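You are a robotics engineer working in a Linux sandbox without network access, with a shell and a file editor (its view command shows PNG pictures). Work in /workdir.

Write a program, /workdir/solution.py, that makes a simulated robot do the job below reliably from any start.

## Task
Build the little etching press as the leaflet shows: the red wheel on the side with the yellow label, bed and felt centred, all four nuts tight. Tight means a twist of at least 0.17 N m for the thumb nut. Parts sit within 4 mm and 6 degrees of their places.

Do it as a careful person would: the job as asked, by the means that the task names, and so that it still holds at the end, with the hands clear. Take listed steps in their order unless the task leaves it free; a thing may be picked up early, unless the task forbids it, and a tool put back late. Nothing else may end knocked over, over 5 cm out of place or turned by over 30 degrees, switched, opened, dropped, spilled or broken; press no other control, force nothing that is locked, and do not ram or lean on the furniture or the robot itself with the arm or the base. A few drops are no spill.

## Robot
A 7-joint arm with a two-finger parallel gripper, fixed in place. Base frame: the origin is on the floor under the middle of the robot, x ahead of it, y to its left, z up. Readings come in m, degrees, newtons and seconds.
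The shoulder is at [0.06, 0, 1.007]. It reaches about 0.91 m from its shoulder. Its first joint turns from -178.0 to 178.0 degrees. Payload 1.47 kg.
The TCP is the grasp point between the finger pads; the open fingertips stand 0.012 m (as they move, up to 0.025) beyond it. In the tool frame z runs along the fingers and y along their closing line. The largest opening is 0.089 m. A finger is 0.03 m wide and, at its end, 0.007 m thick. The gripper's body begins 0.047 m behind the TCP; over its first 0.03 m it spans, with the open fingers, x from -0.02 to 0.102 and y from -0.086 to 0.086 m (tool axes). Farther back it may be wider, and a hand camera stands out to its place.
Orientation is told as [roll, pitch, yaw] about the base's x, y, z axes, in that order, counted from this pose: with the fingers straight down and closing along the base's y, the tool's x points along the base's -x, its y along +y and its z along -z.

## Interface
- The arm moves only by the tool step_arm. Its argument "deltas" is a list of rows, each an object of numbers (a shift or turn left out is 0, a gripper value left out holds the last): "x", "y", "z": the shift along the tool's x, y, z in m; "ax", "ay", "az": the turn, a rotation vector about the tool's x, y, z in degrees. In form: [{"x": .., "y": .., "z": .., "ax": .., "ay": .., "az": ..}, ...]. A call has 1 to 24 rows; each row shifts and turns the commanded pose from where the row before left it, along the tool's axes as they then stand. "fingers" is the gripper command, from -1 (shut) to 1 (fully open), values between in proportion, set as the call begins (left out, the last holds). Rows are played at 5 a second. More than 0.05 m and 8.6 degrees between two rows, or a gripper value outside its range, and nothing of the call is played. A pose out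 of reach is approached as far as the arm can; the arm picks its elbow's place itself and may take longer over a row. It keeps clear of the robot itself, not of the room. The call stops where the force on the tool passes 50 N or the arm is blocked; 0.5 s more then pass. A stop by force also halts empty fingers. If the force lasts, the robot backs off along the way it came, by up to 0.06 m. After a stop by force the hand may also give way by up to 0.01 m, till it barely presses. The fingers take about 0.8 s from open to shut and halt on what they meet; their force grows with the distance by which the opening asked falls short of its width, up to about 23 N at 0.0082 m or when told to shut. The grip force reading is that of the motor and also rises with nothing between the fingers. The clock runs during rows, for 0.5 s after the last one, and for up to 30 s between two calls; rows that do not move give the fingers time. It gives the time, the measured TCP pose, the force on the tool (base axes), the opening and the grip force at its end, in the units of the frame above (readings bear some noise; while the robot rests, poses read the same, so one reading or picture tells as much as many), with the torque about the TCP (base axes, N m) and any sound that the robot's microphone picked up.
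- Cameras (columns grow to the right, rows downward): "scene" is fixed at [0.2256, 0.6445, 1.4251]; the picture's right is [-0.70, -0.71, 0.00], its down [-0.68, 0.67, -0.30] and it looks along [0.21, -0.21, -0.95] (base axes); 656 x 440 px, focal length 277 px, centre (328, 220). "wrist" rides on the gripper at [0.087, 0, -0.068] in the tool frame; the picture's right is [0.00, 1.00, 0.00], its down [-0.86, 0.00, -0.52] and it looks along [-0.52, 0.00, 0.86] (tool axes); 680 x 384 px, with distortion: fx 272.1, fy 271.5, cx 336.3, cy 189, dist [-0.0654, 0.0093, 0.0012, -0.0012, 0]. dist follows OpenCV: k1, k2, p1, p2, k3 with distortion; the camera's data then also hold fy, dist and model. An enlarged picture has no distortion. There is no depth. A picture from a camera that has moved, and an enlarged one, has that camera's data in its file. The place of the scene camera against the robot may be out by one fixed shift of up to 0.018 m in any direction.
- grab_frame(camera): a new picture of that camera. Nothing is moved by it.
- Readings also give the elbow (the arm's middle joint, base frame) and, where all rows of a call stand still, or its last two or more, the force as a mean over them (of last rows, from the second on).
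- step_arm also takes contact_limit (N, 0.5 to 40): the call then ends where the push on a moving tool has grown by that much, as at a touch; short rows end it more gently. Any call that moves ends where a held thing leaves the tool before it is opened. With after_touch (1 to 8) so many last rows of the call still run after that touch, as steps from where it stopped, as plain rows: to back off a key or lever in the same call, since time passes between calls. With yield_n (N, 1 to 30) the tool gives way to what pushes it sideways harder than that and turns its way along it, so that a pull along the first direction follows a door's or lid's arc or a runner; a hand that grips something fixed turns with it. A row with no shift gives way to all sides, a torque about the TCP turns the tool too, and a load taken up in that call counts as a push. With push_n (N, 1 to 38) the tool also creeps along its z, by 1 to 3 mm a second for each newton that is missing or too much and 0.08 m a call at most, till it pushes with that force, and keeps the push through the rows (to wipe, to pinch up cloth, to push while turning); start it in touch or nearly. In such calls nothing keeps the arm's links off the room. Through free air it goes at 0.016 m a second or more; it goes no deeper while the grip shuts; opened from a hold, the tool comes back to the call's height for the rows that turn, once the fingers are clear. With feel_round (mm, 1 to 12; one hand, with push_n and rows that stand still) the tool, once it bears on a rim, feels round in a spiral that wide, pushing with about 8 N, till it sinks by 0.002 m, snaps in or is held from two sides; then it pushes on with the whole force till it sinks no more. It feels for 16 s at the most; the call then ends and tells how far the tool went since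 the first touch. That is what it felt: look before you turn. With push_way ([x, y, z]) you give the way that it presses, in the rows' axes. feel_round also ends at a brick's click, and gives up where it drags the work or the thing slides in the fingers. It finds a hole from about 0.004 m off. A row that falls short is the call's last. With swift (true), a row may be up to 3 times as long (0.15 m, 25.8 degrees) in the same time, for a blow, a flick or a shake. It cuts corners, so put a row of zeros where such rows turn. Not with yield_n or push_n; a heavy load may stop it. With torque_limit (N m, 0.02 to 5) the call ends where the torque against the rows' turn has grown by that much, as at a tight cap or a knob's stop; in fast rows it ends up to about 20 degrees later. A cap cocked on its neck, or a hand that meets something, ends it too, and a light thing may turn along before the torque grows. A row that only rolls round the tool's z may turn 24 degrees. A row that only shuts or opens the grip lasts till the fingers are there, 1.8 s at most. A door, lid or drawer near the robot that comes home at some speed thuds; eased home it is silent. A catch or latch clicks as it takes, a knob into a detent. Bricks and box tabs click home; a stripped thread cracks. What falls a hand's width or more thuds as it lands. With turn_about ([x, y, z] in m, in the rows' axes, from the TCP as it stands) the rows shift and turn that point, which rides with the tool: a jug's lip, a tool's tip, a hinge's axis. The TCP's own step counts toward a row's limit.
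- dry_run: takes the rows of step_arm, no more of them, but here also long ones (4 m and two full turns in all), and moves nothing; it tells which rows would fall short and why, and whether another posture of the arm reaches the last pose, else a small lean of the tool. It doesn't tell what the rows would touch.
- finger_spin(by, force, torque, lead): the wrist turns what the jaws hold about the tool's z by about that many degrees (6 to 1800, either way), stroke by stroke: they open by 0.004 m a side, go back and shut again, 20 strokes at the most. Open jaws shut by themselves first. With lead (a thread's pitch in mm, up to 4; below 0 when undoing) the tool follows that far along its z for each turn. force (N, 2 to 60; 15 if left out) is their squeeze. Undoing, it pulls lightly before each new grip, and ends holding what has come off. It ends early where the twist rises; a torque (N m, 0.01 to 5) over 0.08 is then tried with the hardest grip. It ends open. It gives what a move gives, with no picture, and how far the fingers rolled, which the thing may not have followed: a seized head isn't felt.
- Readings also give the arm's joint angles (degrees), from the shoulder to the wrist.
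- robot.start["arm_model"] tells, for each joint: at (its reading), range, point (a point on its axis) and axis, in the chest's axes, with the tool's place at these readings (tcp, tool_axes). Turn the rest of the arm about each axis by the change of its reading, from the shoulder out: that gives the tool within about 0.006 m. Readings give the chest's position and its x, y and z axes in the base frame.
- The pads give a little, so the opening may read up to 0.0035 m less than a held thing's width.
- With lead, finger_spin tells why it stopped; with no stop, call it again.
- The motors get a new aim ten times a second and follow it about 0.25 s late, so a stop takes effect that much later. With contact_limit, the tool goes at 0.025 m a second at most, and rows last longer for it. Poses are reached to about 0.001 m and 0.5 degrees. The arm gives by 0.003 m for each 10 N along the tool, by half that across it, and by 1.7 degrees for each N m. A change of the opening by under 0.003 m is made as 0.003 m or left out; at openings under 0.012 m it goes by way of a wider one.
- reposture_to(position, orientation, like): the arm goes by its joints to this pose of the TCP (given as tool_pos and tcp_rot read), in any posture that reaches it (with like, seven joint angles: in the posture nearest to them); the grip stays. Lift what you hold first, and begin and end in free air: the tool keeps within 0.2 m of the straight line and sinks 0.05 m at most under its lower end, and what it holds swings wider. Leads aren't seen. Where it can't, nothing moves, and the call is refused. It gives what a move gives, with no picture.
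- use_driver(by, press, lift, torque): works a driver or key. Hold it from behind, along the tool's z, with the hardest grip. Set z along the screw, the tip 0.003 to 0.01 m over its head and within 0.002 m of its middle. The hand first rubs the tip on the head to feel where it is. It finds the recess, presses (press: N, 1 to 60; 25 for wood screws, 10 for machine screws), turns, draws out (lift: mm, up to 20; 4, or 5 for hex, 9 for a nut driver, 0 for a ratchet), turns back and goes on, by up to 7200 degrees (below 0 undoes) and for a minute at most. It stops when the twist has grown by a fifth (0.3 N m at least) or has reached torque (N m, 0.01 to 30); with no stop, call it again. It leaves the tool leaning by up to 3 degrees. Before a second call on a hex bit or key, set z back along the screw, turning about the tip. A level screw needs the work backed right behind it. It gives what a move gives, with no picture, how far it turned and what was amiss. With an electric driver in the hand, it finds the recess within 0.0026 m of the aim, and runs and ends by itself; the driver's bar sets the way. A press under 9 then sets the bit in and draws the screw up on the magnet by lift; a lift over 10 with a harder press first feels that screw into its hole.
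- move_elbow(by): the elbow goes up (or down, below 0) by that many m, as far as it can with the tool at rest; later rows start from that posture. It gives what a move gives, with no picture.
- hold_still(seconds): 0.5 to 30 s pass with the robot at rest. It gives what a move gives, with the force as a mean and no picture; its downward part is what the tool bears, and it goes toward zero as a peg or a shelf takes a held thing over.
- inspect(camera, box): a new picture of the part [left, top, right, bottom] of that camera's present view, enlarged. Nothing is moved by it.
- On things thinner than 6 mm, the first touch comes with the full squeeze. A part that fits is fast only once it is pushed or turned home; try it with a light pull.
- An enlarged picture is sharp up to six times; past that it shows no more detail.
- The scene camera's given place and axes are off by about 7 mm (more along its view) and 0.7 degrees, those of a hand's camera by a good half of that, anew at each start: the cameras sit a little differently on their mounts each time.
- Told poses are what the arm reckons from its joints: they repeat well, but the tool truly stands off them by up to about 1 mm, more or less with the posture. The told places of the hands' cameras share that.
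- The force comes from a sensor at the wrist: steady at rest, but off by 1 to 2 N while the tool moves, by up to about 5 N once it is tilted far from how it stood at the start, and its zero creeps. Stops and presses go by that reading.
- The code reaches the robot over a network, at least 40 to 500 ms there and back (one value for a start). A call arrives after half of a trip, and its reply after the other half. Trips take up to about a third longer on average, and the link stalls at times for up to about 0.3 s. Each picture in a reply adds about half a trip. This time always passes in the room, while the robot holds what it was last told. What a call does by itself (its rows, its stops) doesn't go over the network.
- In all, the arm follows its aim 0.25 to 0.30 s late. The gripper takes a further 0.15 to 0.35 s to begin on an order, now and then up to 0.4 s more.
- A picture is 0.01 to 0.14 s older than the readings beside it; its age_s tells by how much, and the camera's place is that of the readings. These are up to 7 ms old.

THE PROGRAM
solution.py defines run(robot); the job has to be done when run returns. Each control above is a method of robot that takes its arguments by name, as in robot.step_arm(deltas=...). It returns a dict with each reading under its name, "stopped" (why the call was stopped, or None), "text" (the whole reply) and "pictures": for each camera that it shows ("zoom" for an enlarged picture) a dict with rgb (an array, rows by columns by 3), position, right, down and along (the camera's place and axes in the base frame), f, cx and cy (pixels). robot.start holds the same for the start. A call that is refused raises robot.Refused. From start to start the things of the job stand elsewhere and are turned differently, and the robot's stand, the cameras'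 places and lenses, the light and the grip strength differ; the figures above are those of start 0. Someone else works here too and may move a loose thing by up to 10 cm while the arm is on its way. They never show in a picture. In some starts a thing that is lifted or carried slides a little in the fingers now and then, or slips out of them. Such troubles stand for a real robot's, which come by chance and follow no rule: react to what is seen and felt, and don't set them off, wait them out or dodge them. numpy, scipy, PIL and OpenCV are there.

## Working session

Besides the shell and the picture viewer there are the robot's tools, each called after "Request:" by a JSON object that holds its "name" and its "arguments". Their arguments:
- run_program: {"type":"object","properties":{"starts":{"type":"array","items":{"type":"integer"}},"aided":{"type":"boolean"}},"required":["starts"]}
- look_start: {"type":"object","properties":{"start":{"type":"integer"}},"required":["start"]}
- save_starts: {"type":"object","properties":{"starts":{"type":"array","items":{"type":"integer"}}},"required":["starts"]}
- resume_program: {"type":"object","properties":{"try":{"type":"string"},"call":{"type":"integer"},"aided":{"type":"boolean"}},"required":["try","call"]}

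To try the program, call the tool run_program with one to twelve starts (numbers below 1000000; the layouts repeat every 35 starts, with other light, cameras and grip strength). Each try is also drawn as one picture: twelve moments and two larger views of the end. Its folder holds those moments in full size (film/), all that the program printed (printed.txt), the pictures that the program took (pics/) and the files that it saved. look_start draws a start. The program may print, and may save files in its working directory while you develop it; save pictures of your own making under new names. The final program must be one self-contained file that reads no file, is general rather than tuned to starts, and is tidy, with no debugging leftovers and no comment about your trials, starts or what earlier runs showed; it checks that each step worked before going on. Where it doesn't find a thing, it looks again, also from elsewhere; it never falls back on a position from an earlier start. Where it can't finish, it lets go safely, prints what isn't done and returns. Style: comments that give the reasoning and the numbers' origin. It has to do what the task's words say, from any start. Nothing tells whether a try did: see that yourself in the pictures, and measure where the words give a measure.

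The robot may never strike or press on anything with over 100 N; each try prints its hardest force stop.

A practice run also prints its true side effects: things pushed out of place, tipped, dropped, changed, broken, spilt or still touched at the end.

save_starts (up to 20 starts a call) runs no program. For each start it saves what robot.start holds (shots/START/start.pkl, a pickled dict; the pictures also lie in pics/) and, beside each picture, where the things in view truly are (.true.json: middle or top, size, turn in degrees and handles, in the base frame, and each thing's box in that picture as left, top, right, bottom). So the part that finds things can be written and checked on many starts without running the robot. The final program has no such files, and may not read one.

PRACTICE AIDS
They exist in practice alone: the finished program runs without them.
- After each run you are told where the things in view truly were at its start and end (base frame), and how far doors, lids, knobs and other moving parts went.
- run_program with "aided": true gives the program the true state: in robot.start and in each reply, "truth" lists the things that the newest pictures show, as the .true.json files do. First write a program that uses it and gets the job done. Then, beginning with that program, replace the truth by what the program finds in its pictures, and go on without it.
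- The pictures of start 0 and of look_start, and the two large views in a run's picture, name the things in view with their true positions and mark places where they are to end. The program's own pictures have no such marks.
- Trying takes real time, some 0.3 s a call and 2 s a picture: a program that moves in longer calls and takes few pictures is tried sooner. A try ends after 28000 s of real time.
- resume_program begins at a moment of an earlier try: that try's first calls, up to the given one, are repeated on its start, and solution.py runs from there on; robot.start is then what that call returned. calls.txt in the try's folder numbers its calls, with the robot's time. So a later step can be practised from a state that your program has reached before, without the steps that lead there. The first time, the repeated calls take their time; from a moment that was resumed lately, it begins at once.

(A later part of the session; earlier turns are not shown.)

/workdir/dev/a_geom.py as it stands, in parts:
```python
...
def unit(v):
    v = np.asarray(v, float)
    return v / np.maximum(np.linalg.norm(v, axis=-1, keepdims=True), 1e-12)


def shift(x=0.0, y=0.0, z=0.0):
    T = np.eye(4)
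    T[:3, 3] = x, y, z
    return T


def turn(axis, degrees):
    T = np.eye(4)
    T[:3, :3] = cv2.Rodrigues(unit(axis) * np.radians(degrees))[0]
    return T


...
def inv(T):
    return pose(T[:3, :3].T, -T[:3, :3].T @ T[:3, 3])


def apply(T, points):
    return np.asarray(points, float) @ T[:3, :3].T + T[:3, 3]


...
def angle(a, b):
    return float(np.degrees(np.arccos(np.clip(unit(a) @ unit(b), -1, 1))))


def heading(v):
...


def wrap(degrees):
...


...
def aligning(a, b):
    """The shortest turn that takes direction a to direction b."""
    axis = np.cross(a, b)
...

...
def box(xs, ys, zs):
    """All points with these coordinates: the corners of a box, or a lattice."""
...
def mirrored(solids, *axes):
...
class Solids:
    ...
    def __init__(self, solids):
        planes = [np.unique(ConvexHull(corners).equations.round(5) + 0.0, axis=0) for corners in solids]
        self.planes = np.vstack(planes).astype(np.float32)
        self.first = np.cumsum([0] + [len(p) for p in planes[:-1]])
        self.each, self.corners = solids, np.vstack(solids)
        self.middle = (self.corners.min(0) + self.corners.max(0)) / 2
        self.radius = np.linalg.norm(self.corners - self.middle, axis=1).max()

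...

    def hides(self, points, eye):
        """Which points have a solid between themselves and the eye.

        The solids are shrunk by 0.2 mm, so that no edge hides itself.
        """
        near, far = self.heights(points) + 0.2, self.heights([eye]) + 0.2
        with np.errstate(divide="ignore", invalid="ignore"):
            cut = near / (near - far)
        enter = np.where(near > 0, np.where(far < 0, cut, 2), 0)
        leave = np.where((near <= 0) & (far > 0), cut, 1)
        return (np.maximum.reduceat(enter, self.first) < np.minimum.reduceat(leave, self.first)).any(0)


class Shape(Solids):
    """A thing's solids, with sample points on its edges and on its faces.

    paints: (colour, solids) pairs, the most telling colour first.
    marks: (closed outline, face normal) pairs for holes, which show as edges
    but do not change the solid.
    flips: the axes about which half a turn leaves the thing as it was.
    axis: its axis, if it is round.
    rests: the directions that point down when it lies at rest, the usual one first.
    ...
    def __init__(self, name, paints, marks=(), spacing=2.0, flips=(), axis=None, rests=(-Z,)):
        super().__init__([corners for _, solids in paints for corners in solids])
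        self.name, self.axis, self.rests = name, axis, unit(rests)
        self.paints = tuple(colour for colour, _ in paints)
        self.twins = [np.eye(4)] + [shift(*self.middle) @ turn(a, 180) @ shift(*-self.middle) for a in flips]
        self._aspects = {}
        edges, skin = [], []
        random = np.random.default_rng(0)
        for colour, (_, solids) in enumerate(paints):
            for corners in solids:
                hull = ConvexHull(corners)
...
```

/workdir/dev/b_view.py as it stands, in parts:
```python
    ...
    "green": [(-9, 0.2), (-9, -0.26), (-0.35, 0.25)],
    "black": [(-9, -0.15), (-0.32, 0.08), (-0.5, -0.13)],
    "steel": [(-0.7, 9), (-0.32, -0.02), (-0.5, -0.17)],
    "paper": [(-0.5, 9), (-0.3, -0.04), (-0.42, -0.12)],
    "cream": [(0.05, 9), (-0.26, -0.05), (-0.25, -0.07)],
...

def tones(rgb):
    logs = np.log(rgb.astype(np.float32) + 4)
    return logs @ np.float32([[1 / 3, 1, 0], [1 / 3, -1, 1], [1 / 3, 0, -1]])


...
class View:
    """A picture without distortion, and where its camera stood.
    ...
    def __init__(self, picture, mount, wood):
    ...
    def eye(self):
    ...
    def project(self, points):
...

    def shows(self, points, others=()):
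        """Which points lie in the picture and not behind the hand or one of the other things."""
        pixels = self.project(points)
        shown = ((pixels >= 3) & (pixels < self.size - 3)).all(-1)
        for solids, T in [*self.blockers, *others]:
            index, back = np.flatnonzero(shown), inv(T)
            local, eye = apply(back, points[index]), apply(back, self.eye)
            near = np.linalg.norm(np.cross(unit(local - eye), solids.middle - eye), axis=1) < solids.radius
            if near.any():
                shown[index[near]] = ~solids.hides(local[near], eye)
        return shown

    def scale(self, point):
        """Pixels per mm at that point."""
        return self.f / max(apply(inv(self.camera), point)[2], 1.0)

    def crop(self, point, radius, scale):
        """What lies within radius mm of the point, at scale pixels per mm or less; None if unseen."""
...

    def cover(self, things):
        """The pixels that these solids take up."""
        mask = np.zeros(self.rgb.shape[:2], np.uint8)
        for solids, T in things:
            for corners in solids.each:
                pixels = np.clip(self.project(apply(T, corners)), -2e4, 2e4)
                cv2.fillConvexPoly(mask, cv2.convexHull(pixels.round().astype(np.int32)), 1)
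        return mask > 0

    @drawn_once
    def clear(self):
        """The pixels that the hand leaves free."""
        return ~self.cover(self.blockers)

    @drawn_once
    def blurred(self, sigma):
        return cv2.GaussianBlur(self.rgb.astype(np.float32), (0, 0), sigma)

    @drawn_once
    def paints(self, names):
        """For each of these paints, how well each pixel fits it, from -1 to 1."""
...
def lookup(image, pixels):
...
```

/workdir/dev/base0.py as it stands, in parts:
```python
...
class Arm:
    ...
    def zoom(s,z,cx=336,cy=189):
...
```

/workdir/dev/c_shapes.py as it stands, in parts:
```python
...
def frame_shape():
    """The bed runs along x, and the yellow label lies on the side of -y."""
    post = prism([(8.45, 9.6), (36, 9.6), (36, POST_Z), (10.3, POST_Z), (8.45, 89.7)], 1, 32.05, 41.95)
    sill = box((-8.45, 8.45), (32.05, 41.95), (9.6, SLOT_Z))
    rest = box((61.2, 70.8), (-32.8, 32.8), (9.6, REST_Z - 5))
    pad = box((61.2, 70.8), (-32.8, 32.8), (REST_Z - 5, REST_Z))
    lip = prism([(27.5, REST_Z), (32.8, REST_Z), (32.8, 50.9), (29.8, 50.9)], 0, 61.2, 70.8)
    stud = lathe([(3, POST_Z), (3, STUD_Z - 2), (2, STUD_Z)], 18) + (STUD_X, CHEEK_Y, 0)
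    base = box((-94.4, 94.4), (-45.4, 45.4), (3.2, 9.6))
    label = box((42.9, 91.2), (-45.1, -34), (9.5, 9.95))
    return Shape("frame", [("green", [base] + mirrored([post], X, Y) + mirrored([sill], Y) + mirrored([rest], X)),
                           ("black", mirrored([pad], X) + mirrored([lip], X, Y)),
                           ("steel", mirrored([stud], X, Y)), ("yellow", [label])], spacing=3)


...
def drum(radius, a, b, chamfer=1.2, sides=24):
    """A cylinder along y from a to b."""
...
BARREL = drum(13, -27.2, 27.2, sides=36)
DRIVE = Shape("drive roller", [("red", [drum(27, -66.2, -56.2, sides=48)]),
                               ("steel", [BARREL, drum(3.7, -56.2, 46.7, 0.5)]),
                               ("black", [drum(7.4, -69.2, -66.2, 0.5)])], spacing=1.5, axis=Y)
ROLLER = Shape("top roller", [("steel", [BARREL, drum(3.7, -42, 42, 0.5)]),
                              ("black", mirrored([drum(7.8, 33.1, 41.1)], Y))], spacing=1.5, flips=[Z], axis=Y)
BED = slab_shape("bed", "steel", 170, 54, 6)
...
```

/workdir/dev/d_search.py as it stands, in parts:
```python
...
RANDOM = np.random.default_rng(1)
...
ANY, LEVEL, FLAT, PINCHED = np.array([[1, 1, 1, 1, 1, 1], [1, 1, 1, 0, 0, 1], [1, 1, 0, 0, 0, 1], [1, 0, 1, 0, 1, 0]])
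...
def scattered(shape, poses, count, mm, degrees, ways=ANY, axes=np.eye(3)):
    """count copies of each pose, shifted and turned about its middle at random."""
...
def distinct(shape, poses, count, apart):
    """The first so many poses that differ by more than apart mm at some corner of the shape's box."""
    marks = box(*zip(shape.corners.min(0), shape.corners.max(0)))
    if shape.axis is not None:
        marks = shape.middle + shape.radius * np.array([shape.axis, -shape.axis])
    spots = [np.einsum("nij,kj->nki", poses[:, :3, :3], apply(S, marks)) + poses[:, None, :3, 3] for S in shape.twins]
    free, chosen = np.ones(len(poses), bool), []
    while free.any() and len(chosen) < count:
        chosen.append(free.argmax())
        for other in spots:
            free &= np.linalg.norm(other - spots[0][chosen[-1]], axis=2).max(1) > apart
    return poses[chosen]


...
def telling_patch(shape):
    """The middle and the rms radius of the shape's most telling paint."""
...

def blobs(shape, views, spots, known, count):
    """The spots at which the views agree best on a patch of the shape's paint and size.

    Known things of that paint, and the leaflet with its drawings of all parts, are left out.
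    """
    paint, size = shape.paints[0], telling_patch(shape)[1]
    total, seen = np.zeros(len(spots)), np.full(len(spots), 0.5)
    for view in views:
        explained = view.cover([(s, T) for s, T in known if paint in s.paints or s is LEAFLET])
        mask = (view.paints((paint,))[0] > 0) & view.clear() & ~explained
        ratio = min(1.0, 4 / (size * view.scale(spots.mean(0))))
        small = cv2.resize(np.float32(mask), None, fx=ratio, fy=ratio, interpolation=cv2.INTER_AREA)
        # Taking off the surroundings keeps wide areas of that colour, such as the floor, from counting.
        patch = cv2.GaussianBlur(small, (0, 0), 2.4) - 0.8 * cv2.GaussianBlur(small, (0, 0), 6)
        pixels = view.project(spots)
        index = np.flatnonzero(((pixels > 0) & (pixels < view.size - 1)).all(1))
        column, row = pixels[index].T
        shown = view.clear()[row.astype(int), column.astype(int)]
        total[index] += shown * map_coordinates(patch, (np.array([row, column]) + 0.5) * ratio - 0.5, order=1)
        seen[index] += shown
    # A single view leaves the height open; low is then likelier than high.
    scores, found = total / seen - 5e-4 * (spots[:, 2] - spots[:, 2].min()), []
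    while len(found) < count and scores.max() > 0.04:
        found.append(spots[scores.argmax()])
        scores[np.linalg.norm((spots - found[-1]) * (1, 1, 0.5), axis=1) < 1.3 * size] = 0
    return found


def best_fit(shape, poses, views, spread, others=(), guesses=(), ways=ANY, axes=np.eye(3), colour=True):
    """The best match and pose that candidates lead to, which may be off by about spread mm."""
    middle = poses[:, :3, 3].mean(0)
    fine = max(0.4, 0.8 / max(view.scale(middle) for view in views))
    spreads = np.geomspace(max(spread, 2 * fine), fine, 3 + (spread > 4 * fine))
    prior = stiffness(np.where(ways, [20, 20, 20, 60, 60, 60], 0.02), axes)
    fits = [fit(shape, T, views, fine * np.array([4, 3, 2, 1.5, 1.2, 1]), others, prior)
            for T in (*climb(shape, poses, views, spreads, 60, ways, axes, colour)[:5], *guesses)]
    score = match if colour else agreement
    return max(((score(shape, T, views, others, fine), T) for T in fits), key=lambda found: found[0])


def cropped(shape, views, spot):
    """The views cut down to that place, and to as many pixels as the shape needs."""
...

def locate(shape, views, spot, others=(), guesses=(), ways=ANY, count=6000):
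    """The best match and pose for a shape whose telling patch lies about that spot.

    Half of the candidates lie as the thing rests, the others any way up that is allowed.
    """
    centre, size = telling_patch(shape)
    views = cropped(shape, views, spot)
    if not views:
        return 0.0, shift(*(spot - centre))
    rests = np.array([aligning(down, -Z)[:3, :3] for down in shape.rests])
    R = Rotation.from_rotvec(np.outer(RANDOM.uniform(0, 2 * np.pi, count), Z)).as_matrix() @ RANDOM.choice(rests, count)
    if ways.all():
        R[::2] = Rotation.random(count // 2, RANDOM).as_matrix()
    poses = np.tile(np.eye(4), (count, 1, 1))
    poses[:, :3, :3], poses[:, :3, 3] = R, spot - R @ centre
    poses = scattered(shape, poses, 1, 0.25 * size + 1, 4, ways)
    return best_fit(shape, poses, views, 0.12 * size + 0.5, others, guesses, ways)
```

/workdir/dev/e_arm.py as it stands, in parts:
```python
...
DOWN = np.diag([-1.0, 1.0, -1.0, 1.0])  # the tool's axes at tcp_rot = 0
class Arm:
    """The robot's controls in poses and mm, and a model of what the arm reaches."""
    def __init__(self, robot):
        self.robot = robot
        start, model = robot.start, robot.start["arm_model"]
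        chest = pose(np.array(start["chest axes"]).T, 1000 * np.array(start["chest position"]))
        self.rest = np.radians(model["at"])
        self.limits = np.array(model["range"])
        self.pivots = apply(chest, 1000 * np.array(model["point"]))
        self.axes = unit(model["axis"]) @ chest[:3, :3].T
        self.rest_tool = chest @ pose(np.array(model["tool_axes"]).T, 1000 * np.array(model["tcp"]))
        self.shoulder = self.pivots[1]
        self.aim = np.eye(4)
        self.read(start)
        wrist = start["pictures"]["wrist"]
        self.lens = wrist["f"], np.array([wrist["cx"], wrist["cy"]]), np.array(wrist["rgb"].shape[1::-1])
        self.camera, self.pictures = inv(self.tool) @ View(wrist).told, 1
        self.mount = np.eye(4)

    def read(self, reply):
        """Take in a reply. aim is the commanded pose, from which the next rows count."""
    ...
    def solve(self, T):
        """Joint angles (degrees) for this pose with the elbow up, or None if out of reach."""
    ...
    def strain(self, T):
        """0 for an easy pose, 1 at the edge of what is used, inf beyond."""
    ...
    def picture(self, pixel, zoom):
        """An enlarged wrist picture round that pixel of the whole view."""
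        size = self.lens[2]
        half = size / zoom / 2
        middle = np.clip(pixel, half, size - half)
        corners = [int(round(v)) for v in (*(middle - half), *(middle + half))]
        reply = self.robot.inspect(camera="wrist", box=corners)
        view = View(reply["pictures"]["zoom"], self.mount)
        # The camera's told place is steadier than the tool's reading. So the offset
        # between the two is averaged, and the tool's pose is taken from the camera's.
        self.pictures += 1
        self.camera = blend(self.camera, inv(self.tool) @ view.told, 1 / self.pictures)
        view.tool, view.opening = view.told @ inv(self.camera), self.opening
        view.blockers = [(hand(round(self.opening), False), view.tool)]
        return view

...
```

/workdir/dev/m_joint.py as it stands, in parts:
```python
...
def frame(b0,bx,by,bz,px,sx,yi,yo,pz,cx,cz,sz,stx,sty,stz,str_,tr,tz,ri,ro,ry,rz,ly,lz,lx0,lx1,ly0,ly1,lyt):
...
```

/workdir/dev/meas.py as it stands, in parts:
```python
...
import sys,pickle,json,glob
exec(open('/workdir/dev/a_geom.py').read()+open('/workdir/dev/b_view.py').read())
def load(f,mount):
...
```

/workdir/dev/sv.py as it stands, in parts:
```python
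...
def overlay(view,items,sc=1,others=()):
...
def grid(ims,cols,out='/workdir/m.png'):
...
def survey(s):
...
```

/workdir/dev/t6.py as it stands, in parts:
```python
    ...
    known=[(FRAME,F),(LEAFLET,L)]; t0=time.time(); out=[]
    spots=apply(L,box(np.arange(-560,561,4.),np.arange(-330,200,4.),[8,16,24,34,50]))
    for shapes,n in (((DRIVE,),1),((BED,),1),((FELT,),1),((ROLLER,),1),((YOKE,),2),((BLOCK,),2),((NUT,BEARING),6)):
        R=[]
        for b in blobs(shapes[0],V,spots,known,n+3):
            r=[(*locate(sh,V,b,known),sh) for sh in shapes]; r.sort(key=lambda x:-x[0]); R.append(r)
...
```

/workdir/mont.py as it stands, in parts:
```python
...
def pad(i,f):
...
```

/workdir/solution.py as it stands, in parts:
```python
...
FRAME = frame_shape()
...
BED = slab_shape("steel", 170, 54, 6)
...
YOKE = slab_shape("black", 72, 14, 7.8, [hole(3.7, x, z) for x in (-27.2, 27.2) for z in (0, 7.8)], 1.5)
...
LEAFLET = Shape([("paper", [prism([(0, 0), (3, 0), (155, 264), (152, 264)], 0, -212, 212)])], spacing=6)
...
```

View /workdir/m.png

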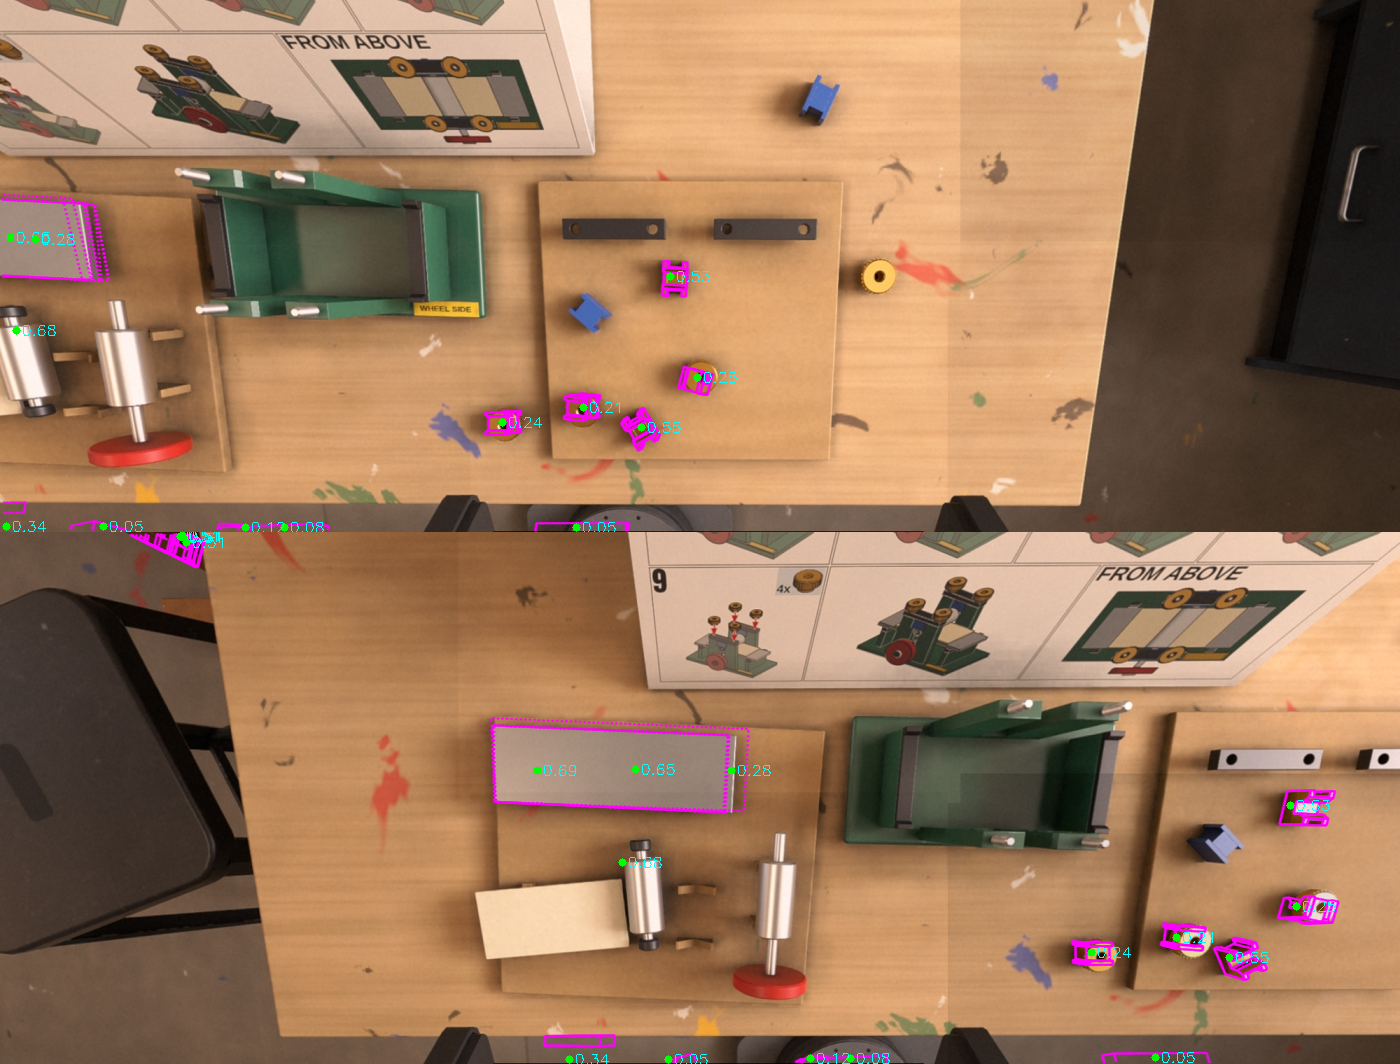

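```bash
cd /workdir && python3 - <<'EOF'
p='/workdir/dev/d_search.py'; s=open(p).read()
i=s.index('def blobs('); j=s.index('def best_fit(')
s=s[:i]+'''def blobs(shape, views, spots, count, known=(), within=()):
    """The spots at which the views agree best on a patch of the shape's paint and size.

    Only what shows against the solids within counts. Known things of that paint,
    and the leaflet with its drawings of all parts, are left out.
    """
    paint, size = shape.paints[0], telling_patch(shape)[1]
    alike = [(corners, T) for other, T in known for corners, colour in other.painted
             if colour == paint or other is LEAFLET or {colour, paint} <= {"steel", "cream", "black"} and other is not FRAME]
    total, seen = np.zeros(len(spots)), np.full(len(spots), 0.5)
    for view in views:
        mask = (view.paints((paint,))[0] > 0) & view.clear() & ~view.cover(alike, 1.5)
        if within:
            mask &= view.cover(within)
        ratio = min(1.0, 4 / (size * view.scale(spots.mean(0))))
        small = cv2.resize(np.float32(mask), None, fx=ratio, fy=ratio, interpolation=cv2.INTER_AREA)
        # Taking off the surroundings keeps wider areas of that colour from counting.
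        near, far = (cv2.GaussianBlur(small, (0, 0), sigma, borderType=cv2.BORDER_CONSTANT) for sigma in (3, 8))
        pixels = view.project(spots)
        index = np.flatnonzero(((pixels > 0) & (pixels < view.size - 1)).all(1))
        column, row = pixels[index].T
        shown = view.clear()[row.astype(int), column.astype(int)]
        total[index] += shown * map_coordinates(near - 0.7 * far, (np.array([row, column]) + 0.5) * ratio - 0.5, order=1)
        seen[index] += shown
    # A single view leaves the height open; low is then likelier than high.
    scores, found = total / seen - 5e-4 * (spots[:, 2] - spots[:, 2].min()), []
    while len(found) < count and scores.max() > 0.03:
        found.append(spots[scores.argmax()])
        scores[np.linalg.norm((spots - found[-1]) * (1, 1, 0.4), axis=1) < 1.4 * size] = 0
    return found


'''+s[j:]
i=s.index('def locate(')
s=s[:i]+'''def locate(shape, views, spot, others=(), guesses=(), tumbled=True):
    """The best match and pose for a shape whose telling patch lies about that spot.

    It is sought first as it would lie at rest, then any way up. Since the second
    search has more freedom to fit by chance, it has to do clearly better.
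    """
    centre, size = telling_patch(shape)
    views = cropped(shape, views, spot)
    if not views:
        return 0.0, shift(*(spot - centre))

    def search(R, guesses, ways):
        poses = np.tile(np.eye(4), (len(R), 1, 1))
        poses[:, :3, :3], poses[:, :3, 3] = R, spot - R @ centre
        poses = scattered(shape, poses, 1, 0.35 * size + 1, 2, ways)
        return best_fit(shape, poses, views, 0.15 * size + 0.5, others, guesses, ways)

    rests = RANDOM.choice([aligning(down, -Z)[:3, :3] for down in shape.rests], 3000)
    resting = search(Rotation.from_euler("z", RANDOM.uniform(0, 7, (3000, 1))).as_matrix() @ rests,
                     [levelled(shape, T) for T in guesses], LEVEL)
    if not tumbled:
        return resting
    score, T = search(Rotation.random(6000, RANDOM).as_matrix(), [resting[1], *guesses], ANY)
    return (score, T) if score > 1.07 * resting[0] else resting


def levelled(shape, T):
    """The pose turned about the shape's middle into the nearest way to rest."""
    downs = shape.rests @ T[:3, :3].T
    if shape.axis is not None:  # a round thing rests on any side
        sideways = np.abs(shape.rests @ shape.axis) < 0.5
        axis = T[:3, :3] @ shape.axis
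        downs[sideways] = unit(axis * axis[2] - Z + 1e-9)
    middle = apply(T, shape.middle)
    return shift(*middle) @ aligning(downs[downs[:, 2].argmin()], -Z) @ shift(*-middle) @ T
'''
open(p,'w').write(s)
p='/workdir/dev/b_view.py'; s=open(p).read()
i=s.index('    def cover('); j=s.index('    @drawn_once\n    def blurred')
s=s[:i]+'''    def cover(self, solids, margin=0.0):
        """The pixels taken up by these (corners, pose) pairs, grown by margin mm."""
        mask = np.zeros(self.rgb.shape[:2], np.uint8)
        for corners, T in solids:
            points = apply(T, corners)
            outline = cv2.convexHull(np.clip(self.project(points), -2e4, 2e4).round().astype(np.int32))
            cv2.fillConvexPoly(mask, outline, 1)
            cv2.polylines(mask, [outline], True, 1, 1 + min(int(2 * margin * self.scale(points.mean(0))), 50))
        return mask > 0

    @drawn_once
    def clear(self):
        """The pixels that the hand leaves free."""
        return ~self.cover([(corners, T) for solids, T in self.blockers for corners in solids.each])

'''+s[j:]
open(p,'w').write(s)
p='/workdir/dev/a_geom.py'; s=open(p).read()
s=s.replace('''        super().__init__([corners for _, solids in paints for corners in solids])
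''','''        self.painted = [(corners, colour) for colour, solids in paints for corners in solids]
        super().__init__([corners for corners, _ in self.painted])
''')
open(p,'w').write(s)
EOF
cat >> dev/d_search.py <<'EOF'


def bench_top(views, leaflet, known):
    """The corners of the bench top in the leaflet's axes: as far as the wood reaches round the frame."""
    xs, ys = np.arange(-800, 801, 5), np.arange(-500, 501, 5)
    points = apply(leaflet, box(xs, ys, [0]))
    wood, seen = np.zeros((2, len(points)))
    for view in views:
        index = np.flatnonzero(view.shows(points, known))
        column, row = view.project(points[index]).astype(int).T
        wood[index] += view.paints(("wood",))[0, row, column] > 0
        seen[index] += 1
    wood, seen = wood.reshape(len(xs), -1), seen.reshape(len(xs), -1)

    def stretch(steps, share, inside):
        # The parts cover less than 70 % of any line across the bench.
        beyond = np.r_[steps[0], steps[share < 0.3], steps[-1]]
        return beyond[beyond < inside].max() + 6, beyond[beyond > inside].min() - 6

    middle = np.abs(xs) < 380
    depth = stretch(ys, wood[middle].sum(0) / (seen[middle].sum(0) + 1), -60)
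    middle = (ys > depth[0]) & (ys < depth[1])
    return box(stretch(xs, wood[:, middle].sum(1) / (seen[:, middle].sum(1) + 1), 0), depth, [0])
EOF
python3 - <<'EOF'
p='/workdir/dev/t6.py'; s=open(p).read()
s=s.replace("    spots=apply(L,box(np.arange(-560,561,4.),np.arange(-330,200,4.),[8,16,24,34,50]))","    top=bench_top(D['over']+V,L,known); lo,hi=top.min(0),top.max(0); print(lo,hi)\n    spots=apply(L,box(np.arange(lo[0],hi[0],4.),np.arange(lo[1],hi[1],4.),[8,16,24,34,50]))")
s=s.replace("blobs(shapes[0],V,spots,known,n+3)","blobs(shapes[0],V,spots,n+2,known,[(top,L)])")
open(p,'w').write(s)
EOF
(python3 dev/t6.py 0 1 2 3 4 5 & python3 dev/t6.py 6 7 8 9 10 13; wait)
```

```text
[-214. -284.    0.] [549. 194.   0.]
6 roller 0.47* 0.47* 0.34 | bed 0.58 | felt 0.15 0.46 | roller 0.55 0.55 0.55 | bar 0.63(4,5) 0.63* 0.62(4,5) 0.63* | block 0.61* 0.61* 0.46(13,79) 0.37 | nut be0.75/0.43(5,55) be0.67/0.38* be0.65/0.31* th0.63/0.34* th0.62/0.27* th0.51/0.38* th0.63/0.28* th0.51/0.32(5,2) 50
[-554. -274.    0.] [574. 199.   0.]
0 roller 0.50* 0.08 0.48* | bed 0.67(14,4) 0.25 0.56 | felt 0.73* 0.71* 0.49(7,0) | roller 0.48* 0.33(5,1) 0.49* | bar 0.12 0.52* 0.20 0.49* | block 0.55* 0.58* 0.27(7,92) 0.16 | nut th0.52/0.30* th0.50/0.24* be0.56/0.29* be0.61/0.33* th0.48/0.23* th0.45/0.22* be0.48/0.32(1,94) be0.47/0.37 72
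[-519. -274.    0.] [629. 209.   0.]
7 roller 0.41* 0.38* 0.41* | bed 0.50(7,4) 0.37(8,1) 0.45(9,1) | felt 0.55* 0.56* 0.57* | roller 0.37* 0.38* 0.06 | bar 0.25 0.26 0.24 0.24 | block 0.56* 0.38(4,1) 0.48* 0.11 | nut be0.39/0.25* th0.41/0.24* be0.36/0.23* th0.39/0.25* th0.40/0.23* th0.41/0.26* be0.40/0.24* th0.42/0.22* 64
[-519. -269.    0.] [619. 204.   0.]
1 roller 0.51* 0.41* 0.50* | bed 0.67(14,0) 0.61 0.63 | felt 0.65* 0.59* 0.50(11,4) | roller 0.51* 0.50* 0.52* | bar 0.17 0.27 0.30 0.39 | block 0.70* 0.50* 0.28(10,179) 0.16 | nut th0.57/0.26* th0.51/0.25* be0.55/0.32* be0.53/0.31* th0.49/0.26* th0.52/0.27* th0.57/0.28* th0.27/0.18(2,38) 66
[-554. -274.    0.] [559. 194.   0.]
8 roller 0.40* 0.04 0.05 | bed 0.45 0.43(13,4) 0.48(9,3) | felt 0.76* 0.76* 0.76* | roller 0.42* 0.18 0.41* | bar 0.50* 0.48* 0.43 0.34(11,1) | block 0.67* 0.59* 0.50(7,0) 0.14 | nut th0.54/0.31* th0.56/0.28* th0.55/0.28* th0.55/0.28* be0.53/0.32* th0.55/0.26* be0.53/0.32* th0.57/0.26* 74
[-579. -279.    0.] [539. 194.   0.]
2 roller 0.41* 0.06 0.32(7,0) | bed 0.54 0.44 0.54 | felt 0.72* 0.69* 0.72* | roller 0.42* 0.13 0.33* | bar 0.60* 0.55(11,2) 0.61* 0.37(9,1) | block 0.71* 0.71* 0.61* 0.14 | nut th0.66/0.28* th0.56/0.27* th0.53/0.24* be0.59/0.35* th0.51/0.26* be0.55/0.35* be0.28/0.23 th0.66/0.25* 74
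[-449. -279.    0.] [664. 189.   0.]
9 roller 0.55* 0.56* 0.05 | bed 0.66(9,1) 0.50(14,2) 0.45 | felt 0.37(10,3) 0.12 0.14 | roller 0.11 0.13 0.17 | bar 0.26 0.67* 0.67* 0.28 | block 0.73* 0.69* 0.33(10,13) 0.51(1,173) | nut th0.57/0.29* th0.57/0.30* th0.57/0.32* th0.58/0.28* be0.75/0.34* be0.61/0.34* th0.58/0.25* th0.57/0.26* 70
[-544. -279.    0.] [574. 189.   0.]
3 roller 0.45* 0.44* 0.26* | bed 0.65(7,2) 0.51(14,2) 0.64(13,2) | felt 0.56* 0.55* 0.56* | roller 0.45* 0.45* 0.21 | bar 0.56* 0.18 0.52* 0.14 | block 0.68* 0.81* 0.47(13,92) 0.53(5,2) | nut th0.52/0.30* th0.51/0.25* th0.49/0.24* be0.55/0.28* th0.48/0.24* be0.59/0.27* be0.42/0.37 th0.48/0.25* 70
[-554. -274.    0.] [559. 199.   0.]
10 roller 0.50* 0.28(7,1) 0.06 | bed 0.65(10,4) 0.65(11,4) 0.57(11,4) | felt 0.79* 0.49(11,2) 0.46 | roller 0.20 0.50* 0.15 | bar 0.25 0.29 0.62* 0.16 | block 0.66(0,179) 0.67* 0.31(12,91) 0.66* | nut th0.62/0.25* th0.56/0.26* be0.59/0.29* th0.49/0.23* be0.61/0.32* th0.56/0.25* be0.62/0.28* th0.49/0.24* 69
[-579. -279.    0.] [534. 189.   0.]
4 roller 0.48* 0.45* 0.47* | bed 0.73(11,2) 0.51* 0.73(11,2) | felt 0.77* 0.76* 0.74* | roller 0.24 0.44* 0.24 | bar 0.23 0.31 0.61* 0.20 | block 0.58* 0.61* 0.28 0.49(0,180) | nut th0.53/0.25* th0.51/0.29* be0.54/0.29* be0.57/0.31* th0.47/0.27* th0.44/0.24* th0.51/0.25* be0.45/0.25(4,1) 66
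[-514. -269.    0.] [604. 199.   0.]
13 roller 0.44* 0.26(3,3) 0.24(5,13) | bed 0.57(9,4) 0.34 0.40(11,3) | felt 0.53(3,15) 0.41(9,21) 0.46 | roller 0.20 0.23 0.38* | bar 0.34 0.20 0.57* 0.22 | block 0.49(0,179) 0.58* 0.57* 0.50* | nut th0.48/0.24* th0.43/0.23* th0.47/0.24* be0.54/0.28* be0.43/0.27* th0.45/0.22* th0.43/0.23* th0.45/0.20* 68
[-554. -274.    0.] [559. 199.   0.]
5 roller 0.42* 0.42* 0.07 | bed 0.50(14,0) 0.50(10,0) 0.30 | felt 0.66* 0.68* 0.58(5,1) | roller 0.41* 0.42* 0.20 | bar 0.52* 0.55* 0.51* 0.43 | block 0.53* 0.60* 0.38(8,14) 0.16 | nut th0.52/0.23* th0.56/0.29* th0.56/0.29* th0.50/0.28* be0.47/0.27* th0.48/0.29* th0.52/0.25* be0.51/0.28* 65
```

```bash
cd /workdir && cat > dev/t7.py <<'EOF'
exec(open('/workdir/dev/sv.py').read())
C=pickle.load(open('dev/cal5.pkl','rb')); P=pickle.load(open('dev/poses.pkl','rb')); G=pickle.load(open('dev/big.pkl','rb'))
ims=[]
for s in (4,7):
    D,m=survey(s); F=C[s][0]; m[:]=C[s][1]; V=D['pano']; L=G[s][1]
    for nm,sh in (('press bed',BED),('yoke bar',YOKE)):
        U=[T for n,T in P[s] if n==nm][0]; tr=[t for t in D['truth'] if t['name']==nm][0]
        c=apply(U,sh.middle); sc,T=locate(sh,V,c)
        print(s,nm,tr['centre'],tr['size'],c.round(1),apply(T,sh.middle).round(1),sc,angle(T[:3,2],Z),angle(U[:3,2],Z))
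        for v in V:
            w=v.crop(c,sh.radius*.85,9)
            if w is not None and v.shows(c[None])[0]:
                k=340/w.size[0]; ims.append(overlay(w,[],k)[70:-70] if w.size[1]*k>300 else overlay(w,[],k)); print('   L,u,v',(tones(lookup(v.blurred(.8),v.project(apply(U,[[0,0,sh.middle[2]*2]]))))-v.wood).round(2))
grid(ims,4)
EOF
python3 dev/t7.py; python3 mont.py m0.png 2 1 runs/010_start0/o_03beda.jpg runs/010_start0/o_03bedb.jpg; python3 -c "
import cv2,numpy as np
a=cv2.imread('m.png');b=cv2.imread('m0.png');w=max(a.shape[1],b.shape[1])
cv2.imwrite('m.png',np.vstack([np.pad(x,((0,0),(0,w-x.shape[1]),(0,0))) for x in (a,b)]))"
```

```text
4 press bed [0.146, 0.643, 0.76] [0.17, 0.054, 0.006] [147.1 642.5 758.6] [142.1 648.1 750.6] 0.7303697652813582 179.99760025140466 1.5587324189258525
   L,u,v [[ 0.24 -0.16 -0.3 ]]
   L,u,v [[ 0.15 -0.17 -0.3 ]]
4 yoke bar [0.477, 0.339, 0.761] [0.072, 0.014, 0.008] [477.4 338.3 762.1] [477.4 338.3 762.1] 0.6082944707667007 179.9987420474643 0.5793899602533198
   L,u,v [[-0.88 -0.15 -0.29]]
   L,u,v [[-0.47 -0.14 -0.32]]
   L,u,v [[-0.22 -0.2  -0.4 ]]
7 press bed [0.142, 0.67, 0.76] [0.17, 0.054, 0.006] [142.5 671.6 758.9] [142.6 671.6 753.1] 0.5082857503307746 175.92576046279572 0.5541628053437107
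   L,u,v [[-0.18 -0.12 -0.26]]
   L,u,v [[-0.06 -0.12 -0.27]]
7 yoke bar [0.477, 0.339, 0.761] [0.072, 0.014, 0.008] [476.6 339.6 762.2] [476.9 339.3 761.6] 0.43141332563788715 179.99845502752473 1.1620373591946618
   L,u,v [[-1.05 -0.12 -0.29]]
   L,u,v [[-0.62 -0.14 -0.3 ]]
   L,u,v [[ 0.23 -0.17 -0.32]]
```

View /workdir/m.png

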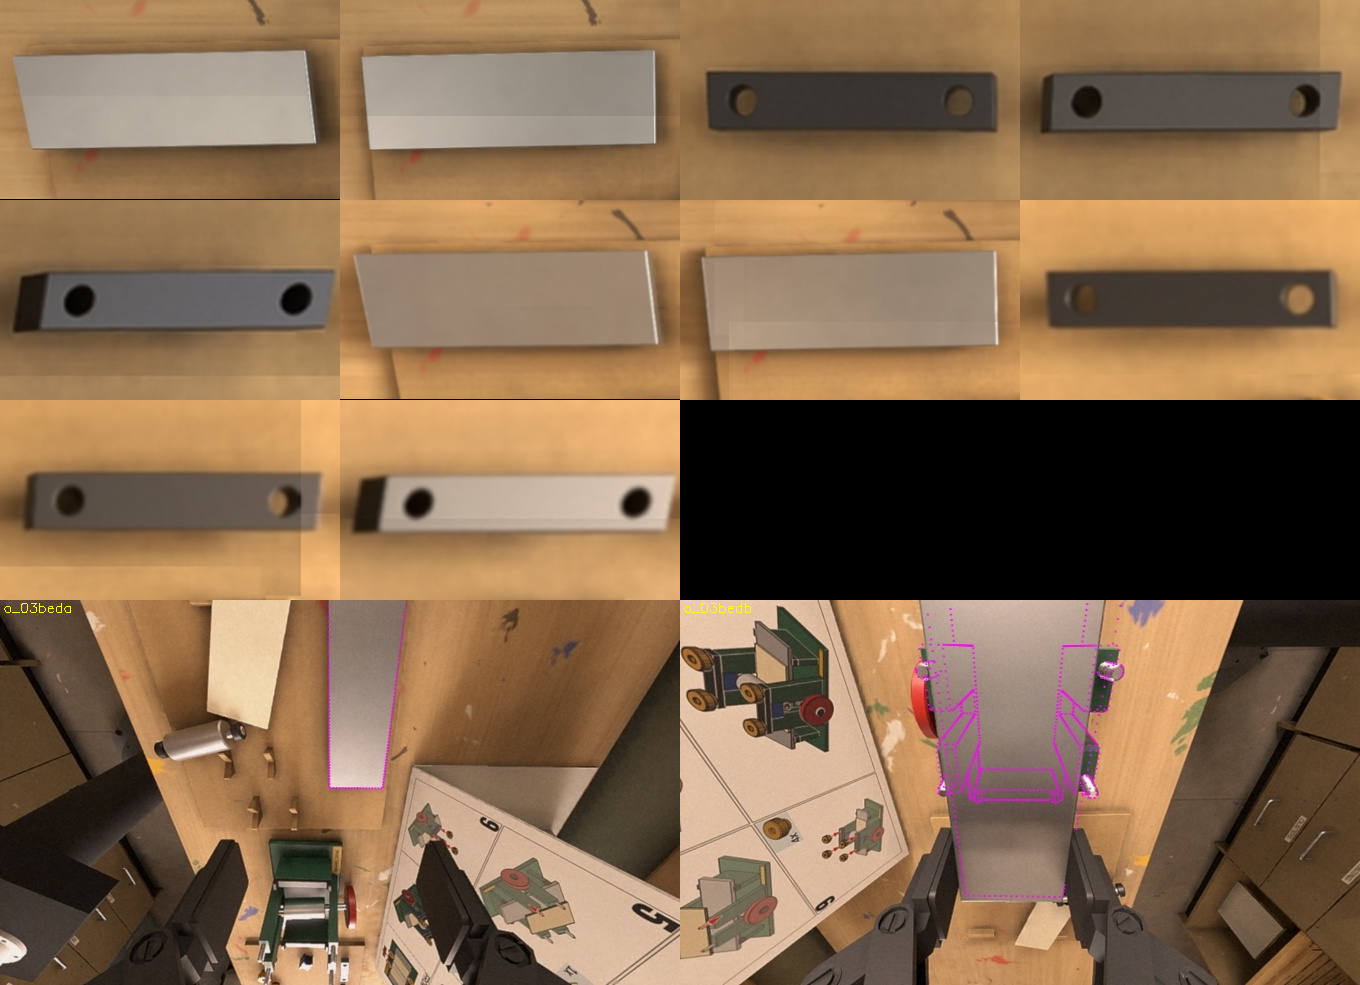

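```bash
cd /workdir && python3 - <<'EOF'
import cv2,glob,numpy as np,json
F=sorted(glob.glob('runs/010_start0/pics/*zoom.png'))
print(len(F),F[:3])
# order: 4 calibration, then per job 4 pictures (2 looks, hover, after)
def pic(job,k): return cv2.imread(F[4+4*job+k])
a=pic(3,2)[250:330,280:420]; b=pic(3,3); c=pic(8,2); d=pic(4,2)
cv2.imwrite('m.png',np.vstack([np.hstack([cv2.resize(a,(680,385),interpolation=cv2.INTER_CUBIC),cv2.resize(b,(680,385))]),np.hstack([cv2.resize(c,(680,385)),cv2.resize(d,(680,385))])]))
EOF
```

```text
60 ['runs/010_start0/pics/003_zoom.png', 'runs/010_start0/pics/008_zoom.png', 'runs/010_start0/pics/013_zoom.png']
```

View /workdir/m.png

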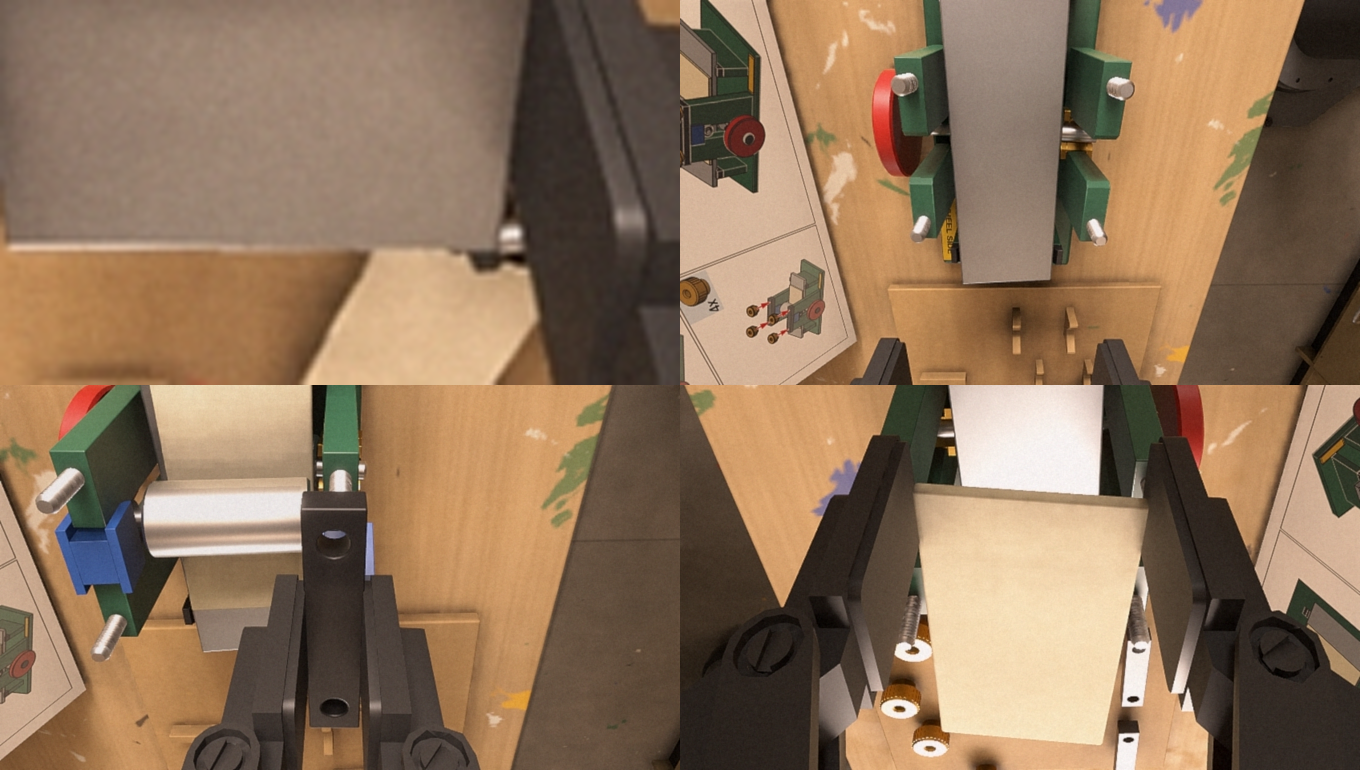

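```bash
cd /workdir && python3 - <<'EOF'
p='/workdir/dev/b_view.py'; s=open(p).read()
s=s.replace('''    "black": [(-9, -0.15), (-0.32, 0.08), (-0.5, -0.13)],
    "steel": [(-0.7, 9), (-0.32, -0.02), (-0.5, -0.17)],
''','''    "grey": [(-9, 9), (-0.32, 0.04), (-0.52, -0.16)],  # glossy steel and black may have any brightness
''')
s=s.replace('''def tones(rgb):''','''WOOD = 4.8, 0.28, 0.42  # the same three for light wood, till it has been seen


def tones(rgb):''').replace('''}


WOOD =''','''}
WOOD =''')
i=s.index('    def shows('); j=s.index('    def scale(')
s=s[:i]+'''    def shows(self, points, others=()):
        """Which points lie in the picture and not behind the hand or one of the other things."""
        pixels = self.project(points)
        shown = ((pixels >= 3) & (pixels < self.size - 3)).all(-1)
        shown[shown] = in_sight(points[shown], self.eye, [*self.blockers, *others])
        return shown

'''+s[j:]
open(p,'w').write(s)
p='/workdir/dev/a_geom.py'; s=open(p).read()
s=s.replace('''class Shape(Solids):''','''def in_sight(points, eye, things):
    """Which points none of the (solids, pose) pairs hides from the eye."""
    shown = np.ones(len(points), bool)
    for solids, T in things:
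        index, back = np.flatnonzero(shown), inv(T)
        local, origin = apply(back, points[index]), apply(back, eye)
        near = np.linalg.norm(np.cross(unit(local - origin), solids.middle - origin), axis=1) < solids.radius
        if near.any():
            shown[index[near]] = ~solids.hides(local[near], origin)
    return shown


class Shape(Solids):''')
s=s.replace('''        self.middle = (self.corners.min(0) + self.corners.max(0)) / 2
''','''        self.low, self.high = self.corners.min(0), self.corners.max(0)
        self.middle = (self.low + self.high) / 2
''')
s=s.replace('''    def hides(self, points, eye):''','''    def near(self, points, reach):
        """Which points lie within reach of the box round the solids."""
        return ((points > self.low - reach) & (points < self.high + reach)).all(-1)

    def hides(self, points, eye):''')
open(p,'w').write(s)
p='/workdir/dev/c_shapes.py'; s=open(p).read()
s=s.replace('''                           ("black", mirrored([pad], X) + mirrored([lip], X, Y)),
                           ("steel", mirrored([stud], X, Y)), ("yellow", [label])], spacing=3)''','''                           ("grey", mirrored([pad], X) + mirrored([lip, stud], X, Y)), ("yellow", [label])], spacing=3)''')
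s=s.replace('''                               ("steel", [BARREL, drum(3.7, -56.2, 46.7, 0.5)]),
                               ("black", [drum(7.4, -69.2, -66.2, 0.5)])], spacing=1.5, axis=Y)''','''                               ("grey", [BARREL, drum(3.7, -56.2, 46.7, 0.5), drum(7.4, -69.2, -66.2, 0.5)])],
              spacing=1.5, axis=Y)''')
s=s.replace('''[("steel", [BARREL, drum(3.7, -42, 42, 0.5)]),
                              ("black", mirrored([drum(7.8, 33.1, 41.1)], Y))], spacing=1.5, flips=[Z], axis=Y)''','''[("grey", [BARREL, drum(3.7, -42, 42, 0.5)] + mirrored([drum(7.8, 33.1, 41.1)], Y))],
               spacing=1.5, flips=[Z], axis=Y)''')
s=s.replace('"steel"','"grey"').replace('"black"','"grey"')
open(p,'w').write(s)
p='/workdir/dev/d_search.py'; s=open(p).read()
s=s.replace("box(*zip(shape.corners.min(0), shape.corners.max(0)))","box(*zip(shape.low, shape.high))")
open(p,'w').write(s)
p='/workdir/dev/e_arm.py'; s=open(p).read()
s=s.replace('''        self.camera, self.pictures = inv(self.tool) @ View(wrist).told, 1
        self.mount = np.eye(4)
''','''        self.mount, self.wood = np.eye(4), WOOD
        self.camera, self.pictures = inv(self.tool) @ View(wrist, self.mount, self.wood).told, 1
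''').replace('View(reply["pictures"]["zoom"], self.mount)','View(reply["pictures"]["zoom"], self.mount, self.wood)')
open(p,'w').write(s)
EOF
cat > dev/t8.py <<'EOF'
exec(open('/workdir/dev/sv.py').read())
np.set_printoptions(suppress=True,precision=1,linewidth=200)
class R: start=pickle.load(open('shots/0/start.pkl','rb'))
a=Arm(R); print(a.limits, apply(inv(a.rest_tool),a.pivots), a.pivots, a.axes,sep='\n'); print(a.camera)
rows=[]
rng=np.random.default_rng(0); t0=time.time()
for k in range(1500):
    r=rng.uniform(300,800); T=shift(60+r,0,rng.uniform(750,1150))@turn([*rng.normal(size=2),0],rng.uniform(0,55))@turn(Z,rng.uniform(-180,180))@DOWN
    q=a.solve(T)
    if q is None: continue
    w=apply(T,[0,0,-235])-a.shoulder; lv=aligning(T[:3,2],-Z)@T
    rows.append((np.linalg.norm(w),q[3],wrap(heading(w)-heading(lv[:3,0])),q[6],q[4],q[5],a.strain(T),angle(T[:3,2],-Z),q[2]))
print(time.time()-t0); A=np.array(rows)
for d in range(300,800,40):
    m=(A[:,0]>d)&(A[:,0]<d+40)
    if m.any(): print(d,np.percentile(A[m,1],[0,50,100]),np.percentile(wrap(A[m,2]-A[m,3]),[1,50,99]),np.percentile(A[m,4],[1,99]),np.percentile(A[m,5],[1,99]),np.percentile(A[m,8],[1,99]),np.isfinite(A[m,6]).mean())
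EOF
python3 dev/t8.py; grep -c . runs/008_start6/calls.txt; cat runs/008_start6/printed.txt | head
```

```text
[[-175.  175.]
 [-116.  118.]
 [-175.  175.]
 [  -3.  181.]
 [-175.  175.]
 [ -95.  178.]
 [-175.  175.]]
[[  34.4 -434.1   53.2]
 [  34.4 -434.1   53.2]
 [  38.1 -477.6 -236.5]
 [  34.  -425.8 -244.3]
 [   6.   -75.8 -246.9]
 [   6.   -75.8 -246.9]
 [  -0.    -0.  -149.8]]
[[  60.    -0.  1007.2]
 [  60.    -0.  1007.2]
 [  56.1  -43.4 1296.9]
 [  60.2    8.4 1304.7]
 [  88.4  358.4 1307.2]
 [  88.4  358.4 1307.2]
 [  94.5  434.1 1210.1]]
[[ 0.   0.   1. ]
 [-1.   0.1  0. ]
 [-0.  -0.1  1. ]
 [-1.   0.1 -0. ]
 [ 0.1  1.  -0.2]
 [-1.   0.1 -0. ]
 [ 0.  -0.  -1. ]]
[[ -0.   -0.9  -0.5  86.3]
 [  1.   -0.   -0.   -0.8]
 [ -0.   -0.5   0.9 -67.2]
 [  0.    0.    0.    1. ]]
2.5126802921295166
300 [149.5 157.3 163.2] [-59.6   3.8  66.2] [-81.9  83.2] [-2.8 68.4] [-2.5  1.9] 0.8
340 [134.  148.3 154.3] [-91.3  -3.5  76.6] [-107.2   91.2] [-39.5  85.5] [-2.9  2.5] 0.8032786885245902
380 [125.5 139.8 147.6] [-61.2  -1.5  80.8] [-83.2  93.8] [-0.2 89. ] [-1.7  2.2] 0.8809523809523809
420 [115.5 130.2 139. ] [-64.1  -0.   91.9] [-83.7 102.6] [-1.9 92.3] [-3.1  1.8] 0.8611111111111112
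460 [108.9 122.2 129.7] [-62.3  -0.   48.3] [-81.1  65. ] [  8.9 109.5] [-1.5  0.9] 0.8484848484848485
500 [ 91.4 111.9 120.7] [-51.9  -0.   55.6] [-71.6  73.3] [  7.5 120.8] [-2.1  2.6] 0.9047619047619048
540 [ 83.1 102.  112. ] [-35.3   0.1  50.1] [-58.8  72.1] [ 14.  123.7] [-1.6  5.3] 0.916030534351145
580 [ 62.1  91.1 100.8] [-44.3   0.   41. ] [-61.1  62.2] [  9.8 136.4] [-3.5  1.6] 0.9111111111111111
620 [41.8 77.5 88.7] [-38.3   0.   31.9] [-54.7  58.8] [ 11.3 141.6] [-3.3  3.7] 0.9051094890510949
660 [30.5 62.4 73.7] [-26.3  -0.   31. ] [-55.2  53.1] [ 34.1 127.1] [-1.1  1.1] 0.87
700 [29.9 43.8 53.6] [-23.3  -0.   17.1] [-51.1  52.6] [ 52.3 109.6] [-1.1  0.6] 0.65625
47
```

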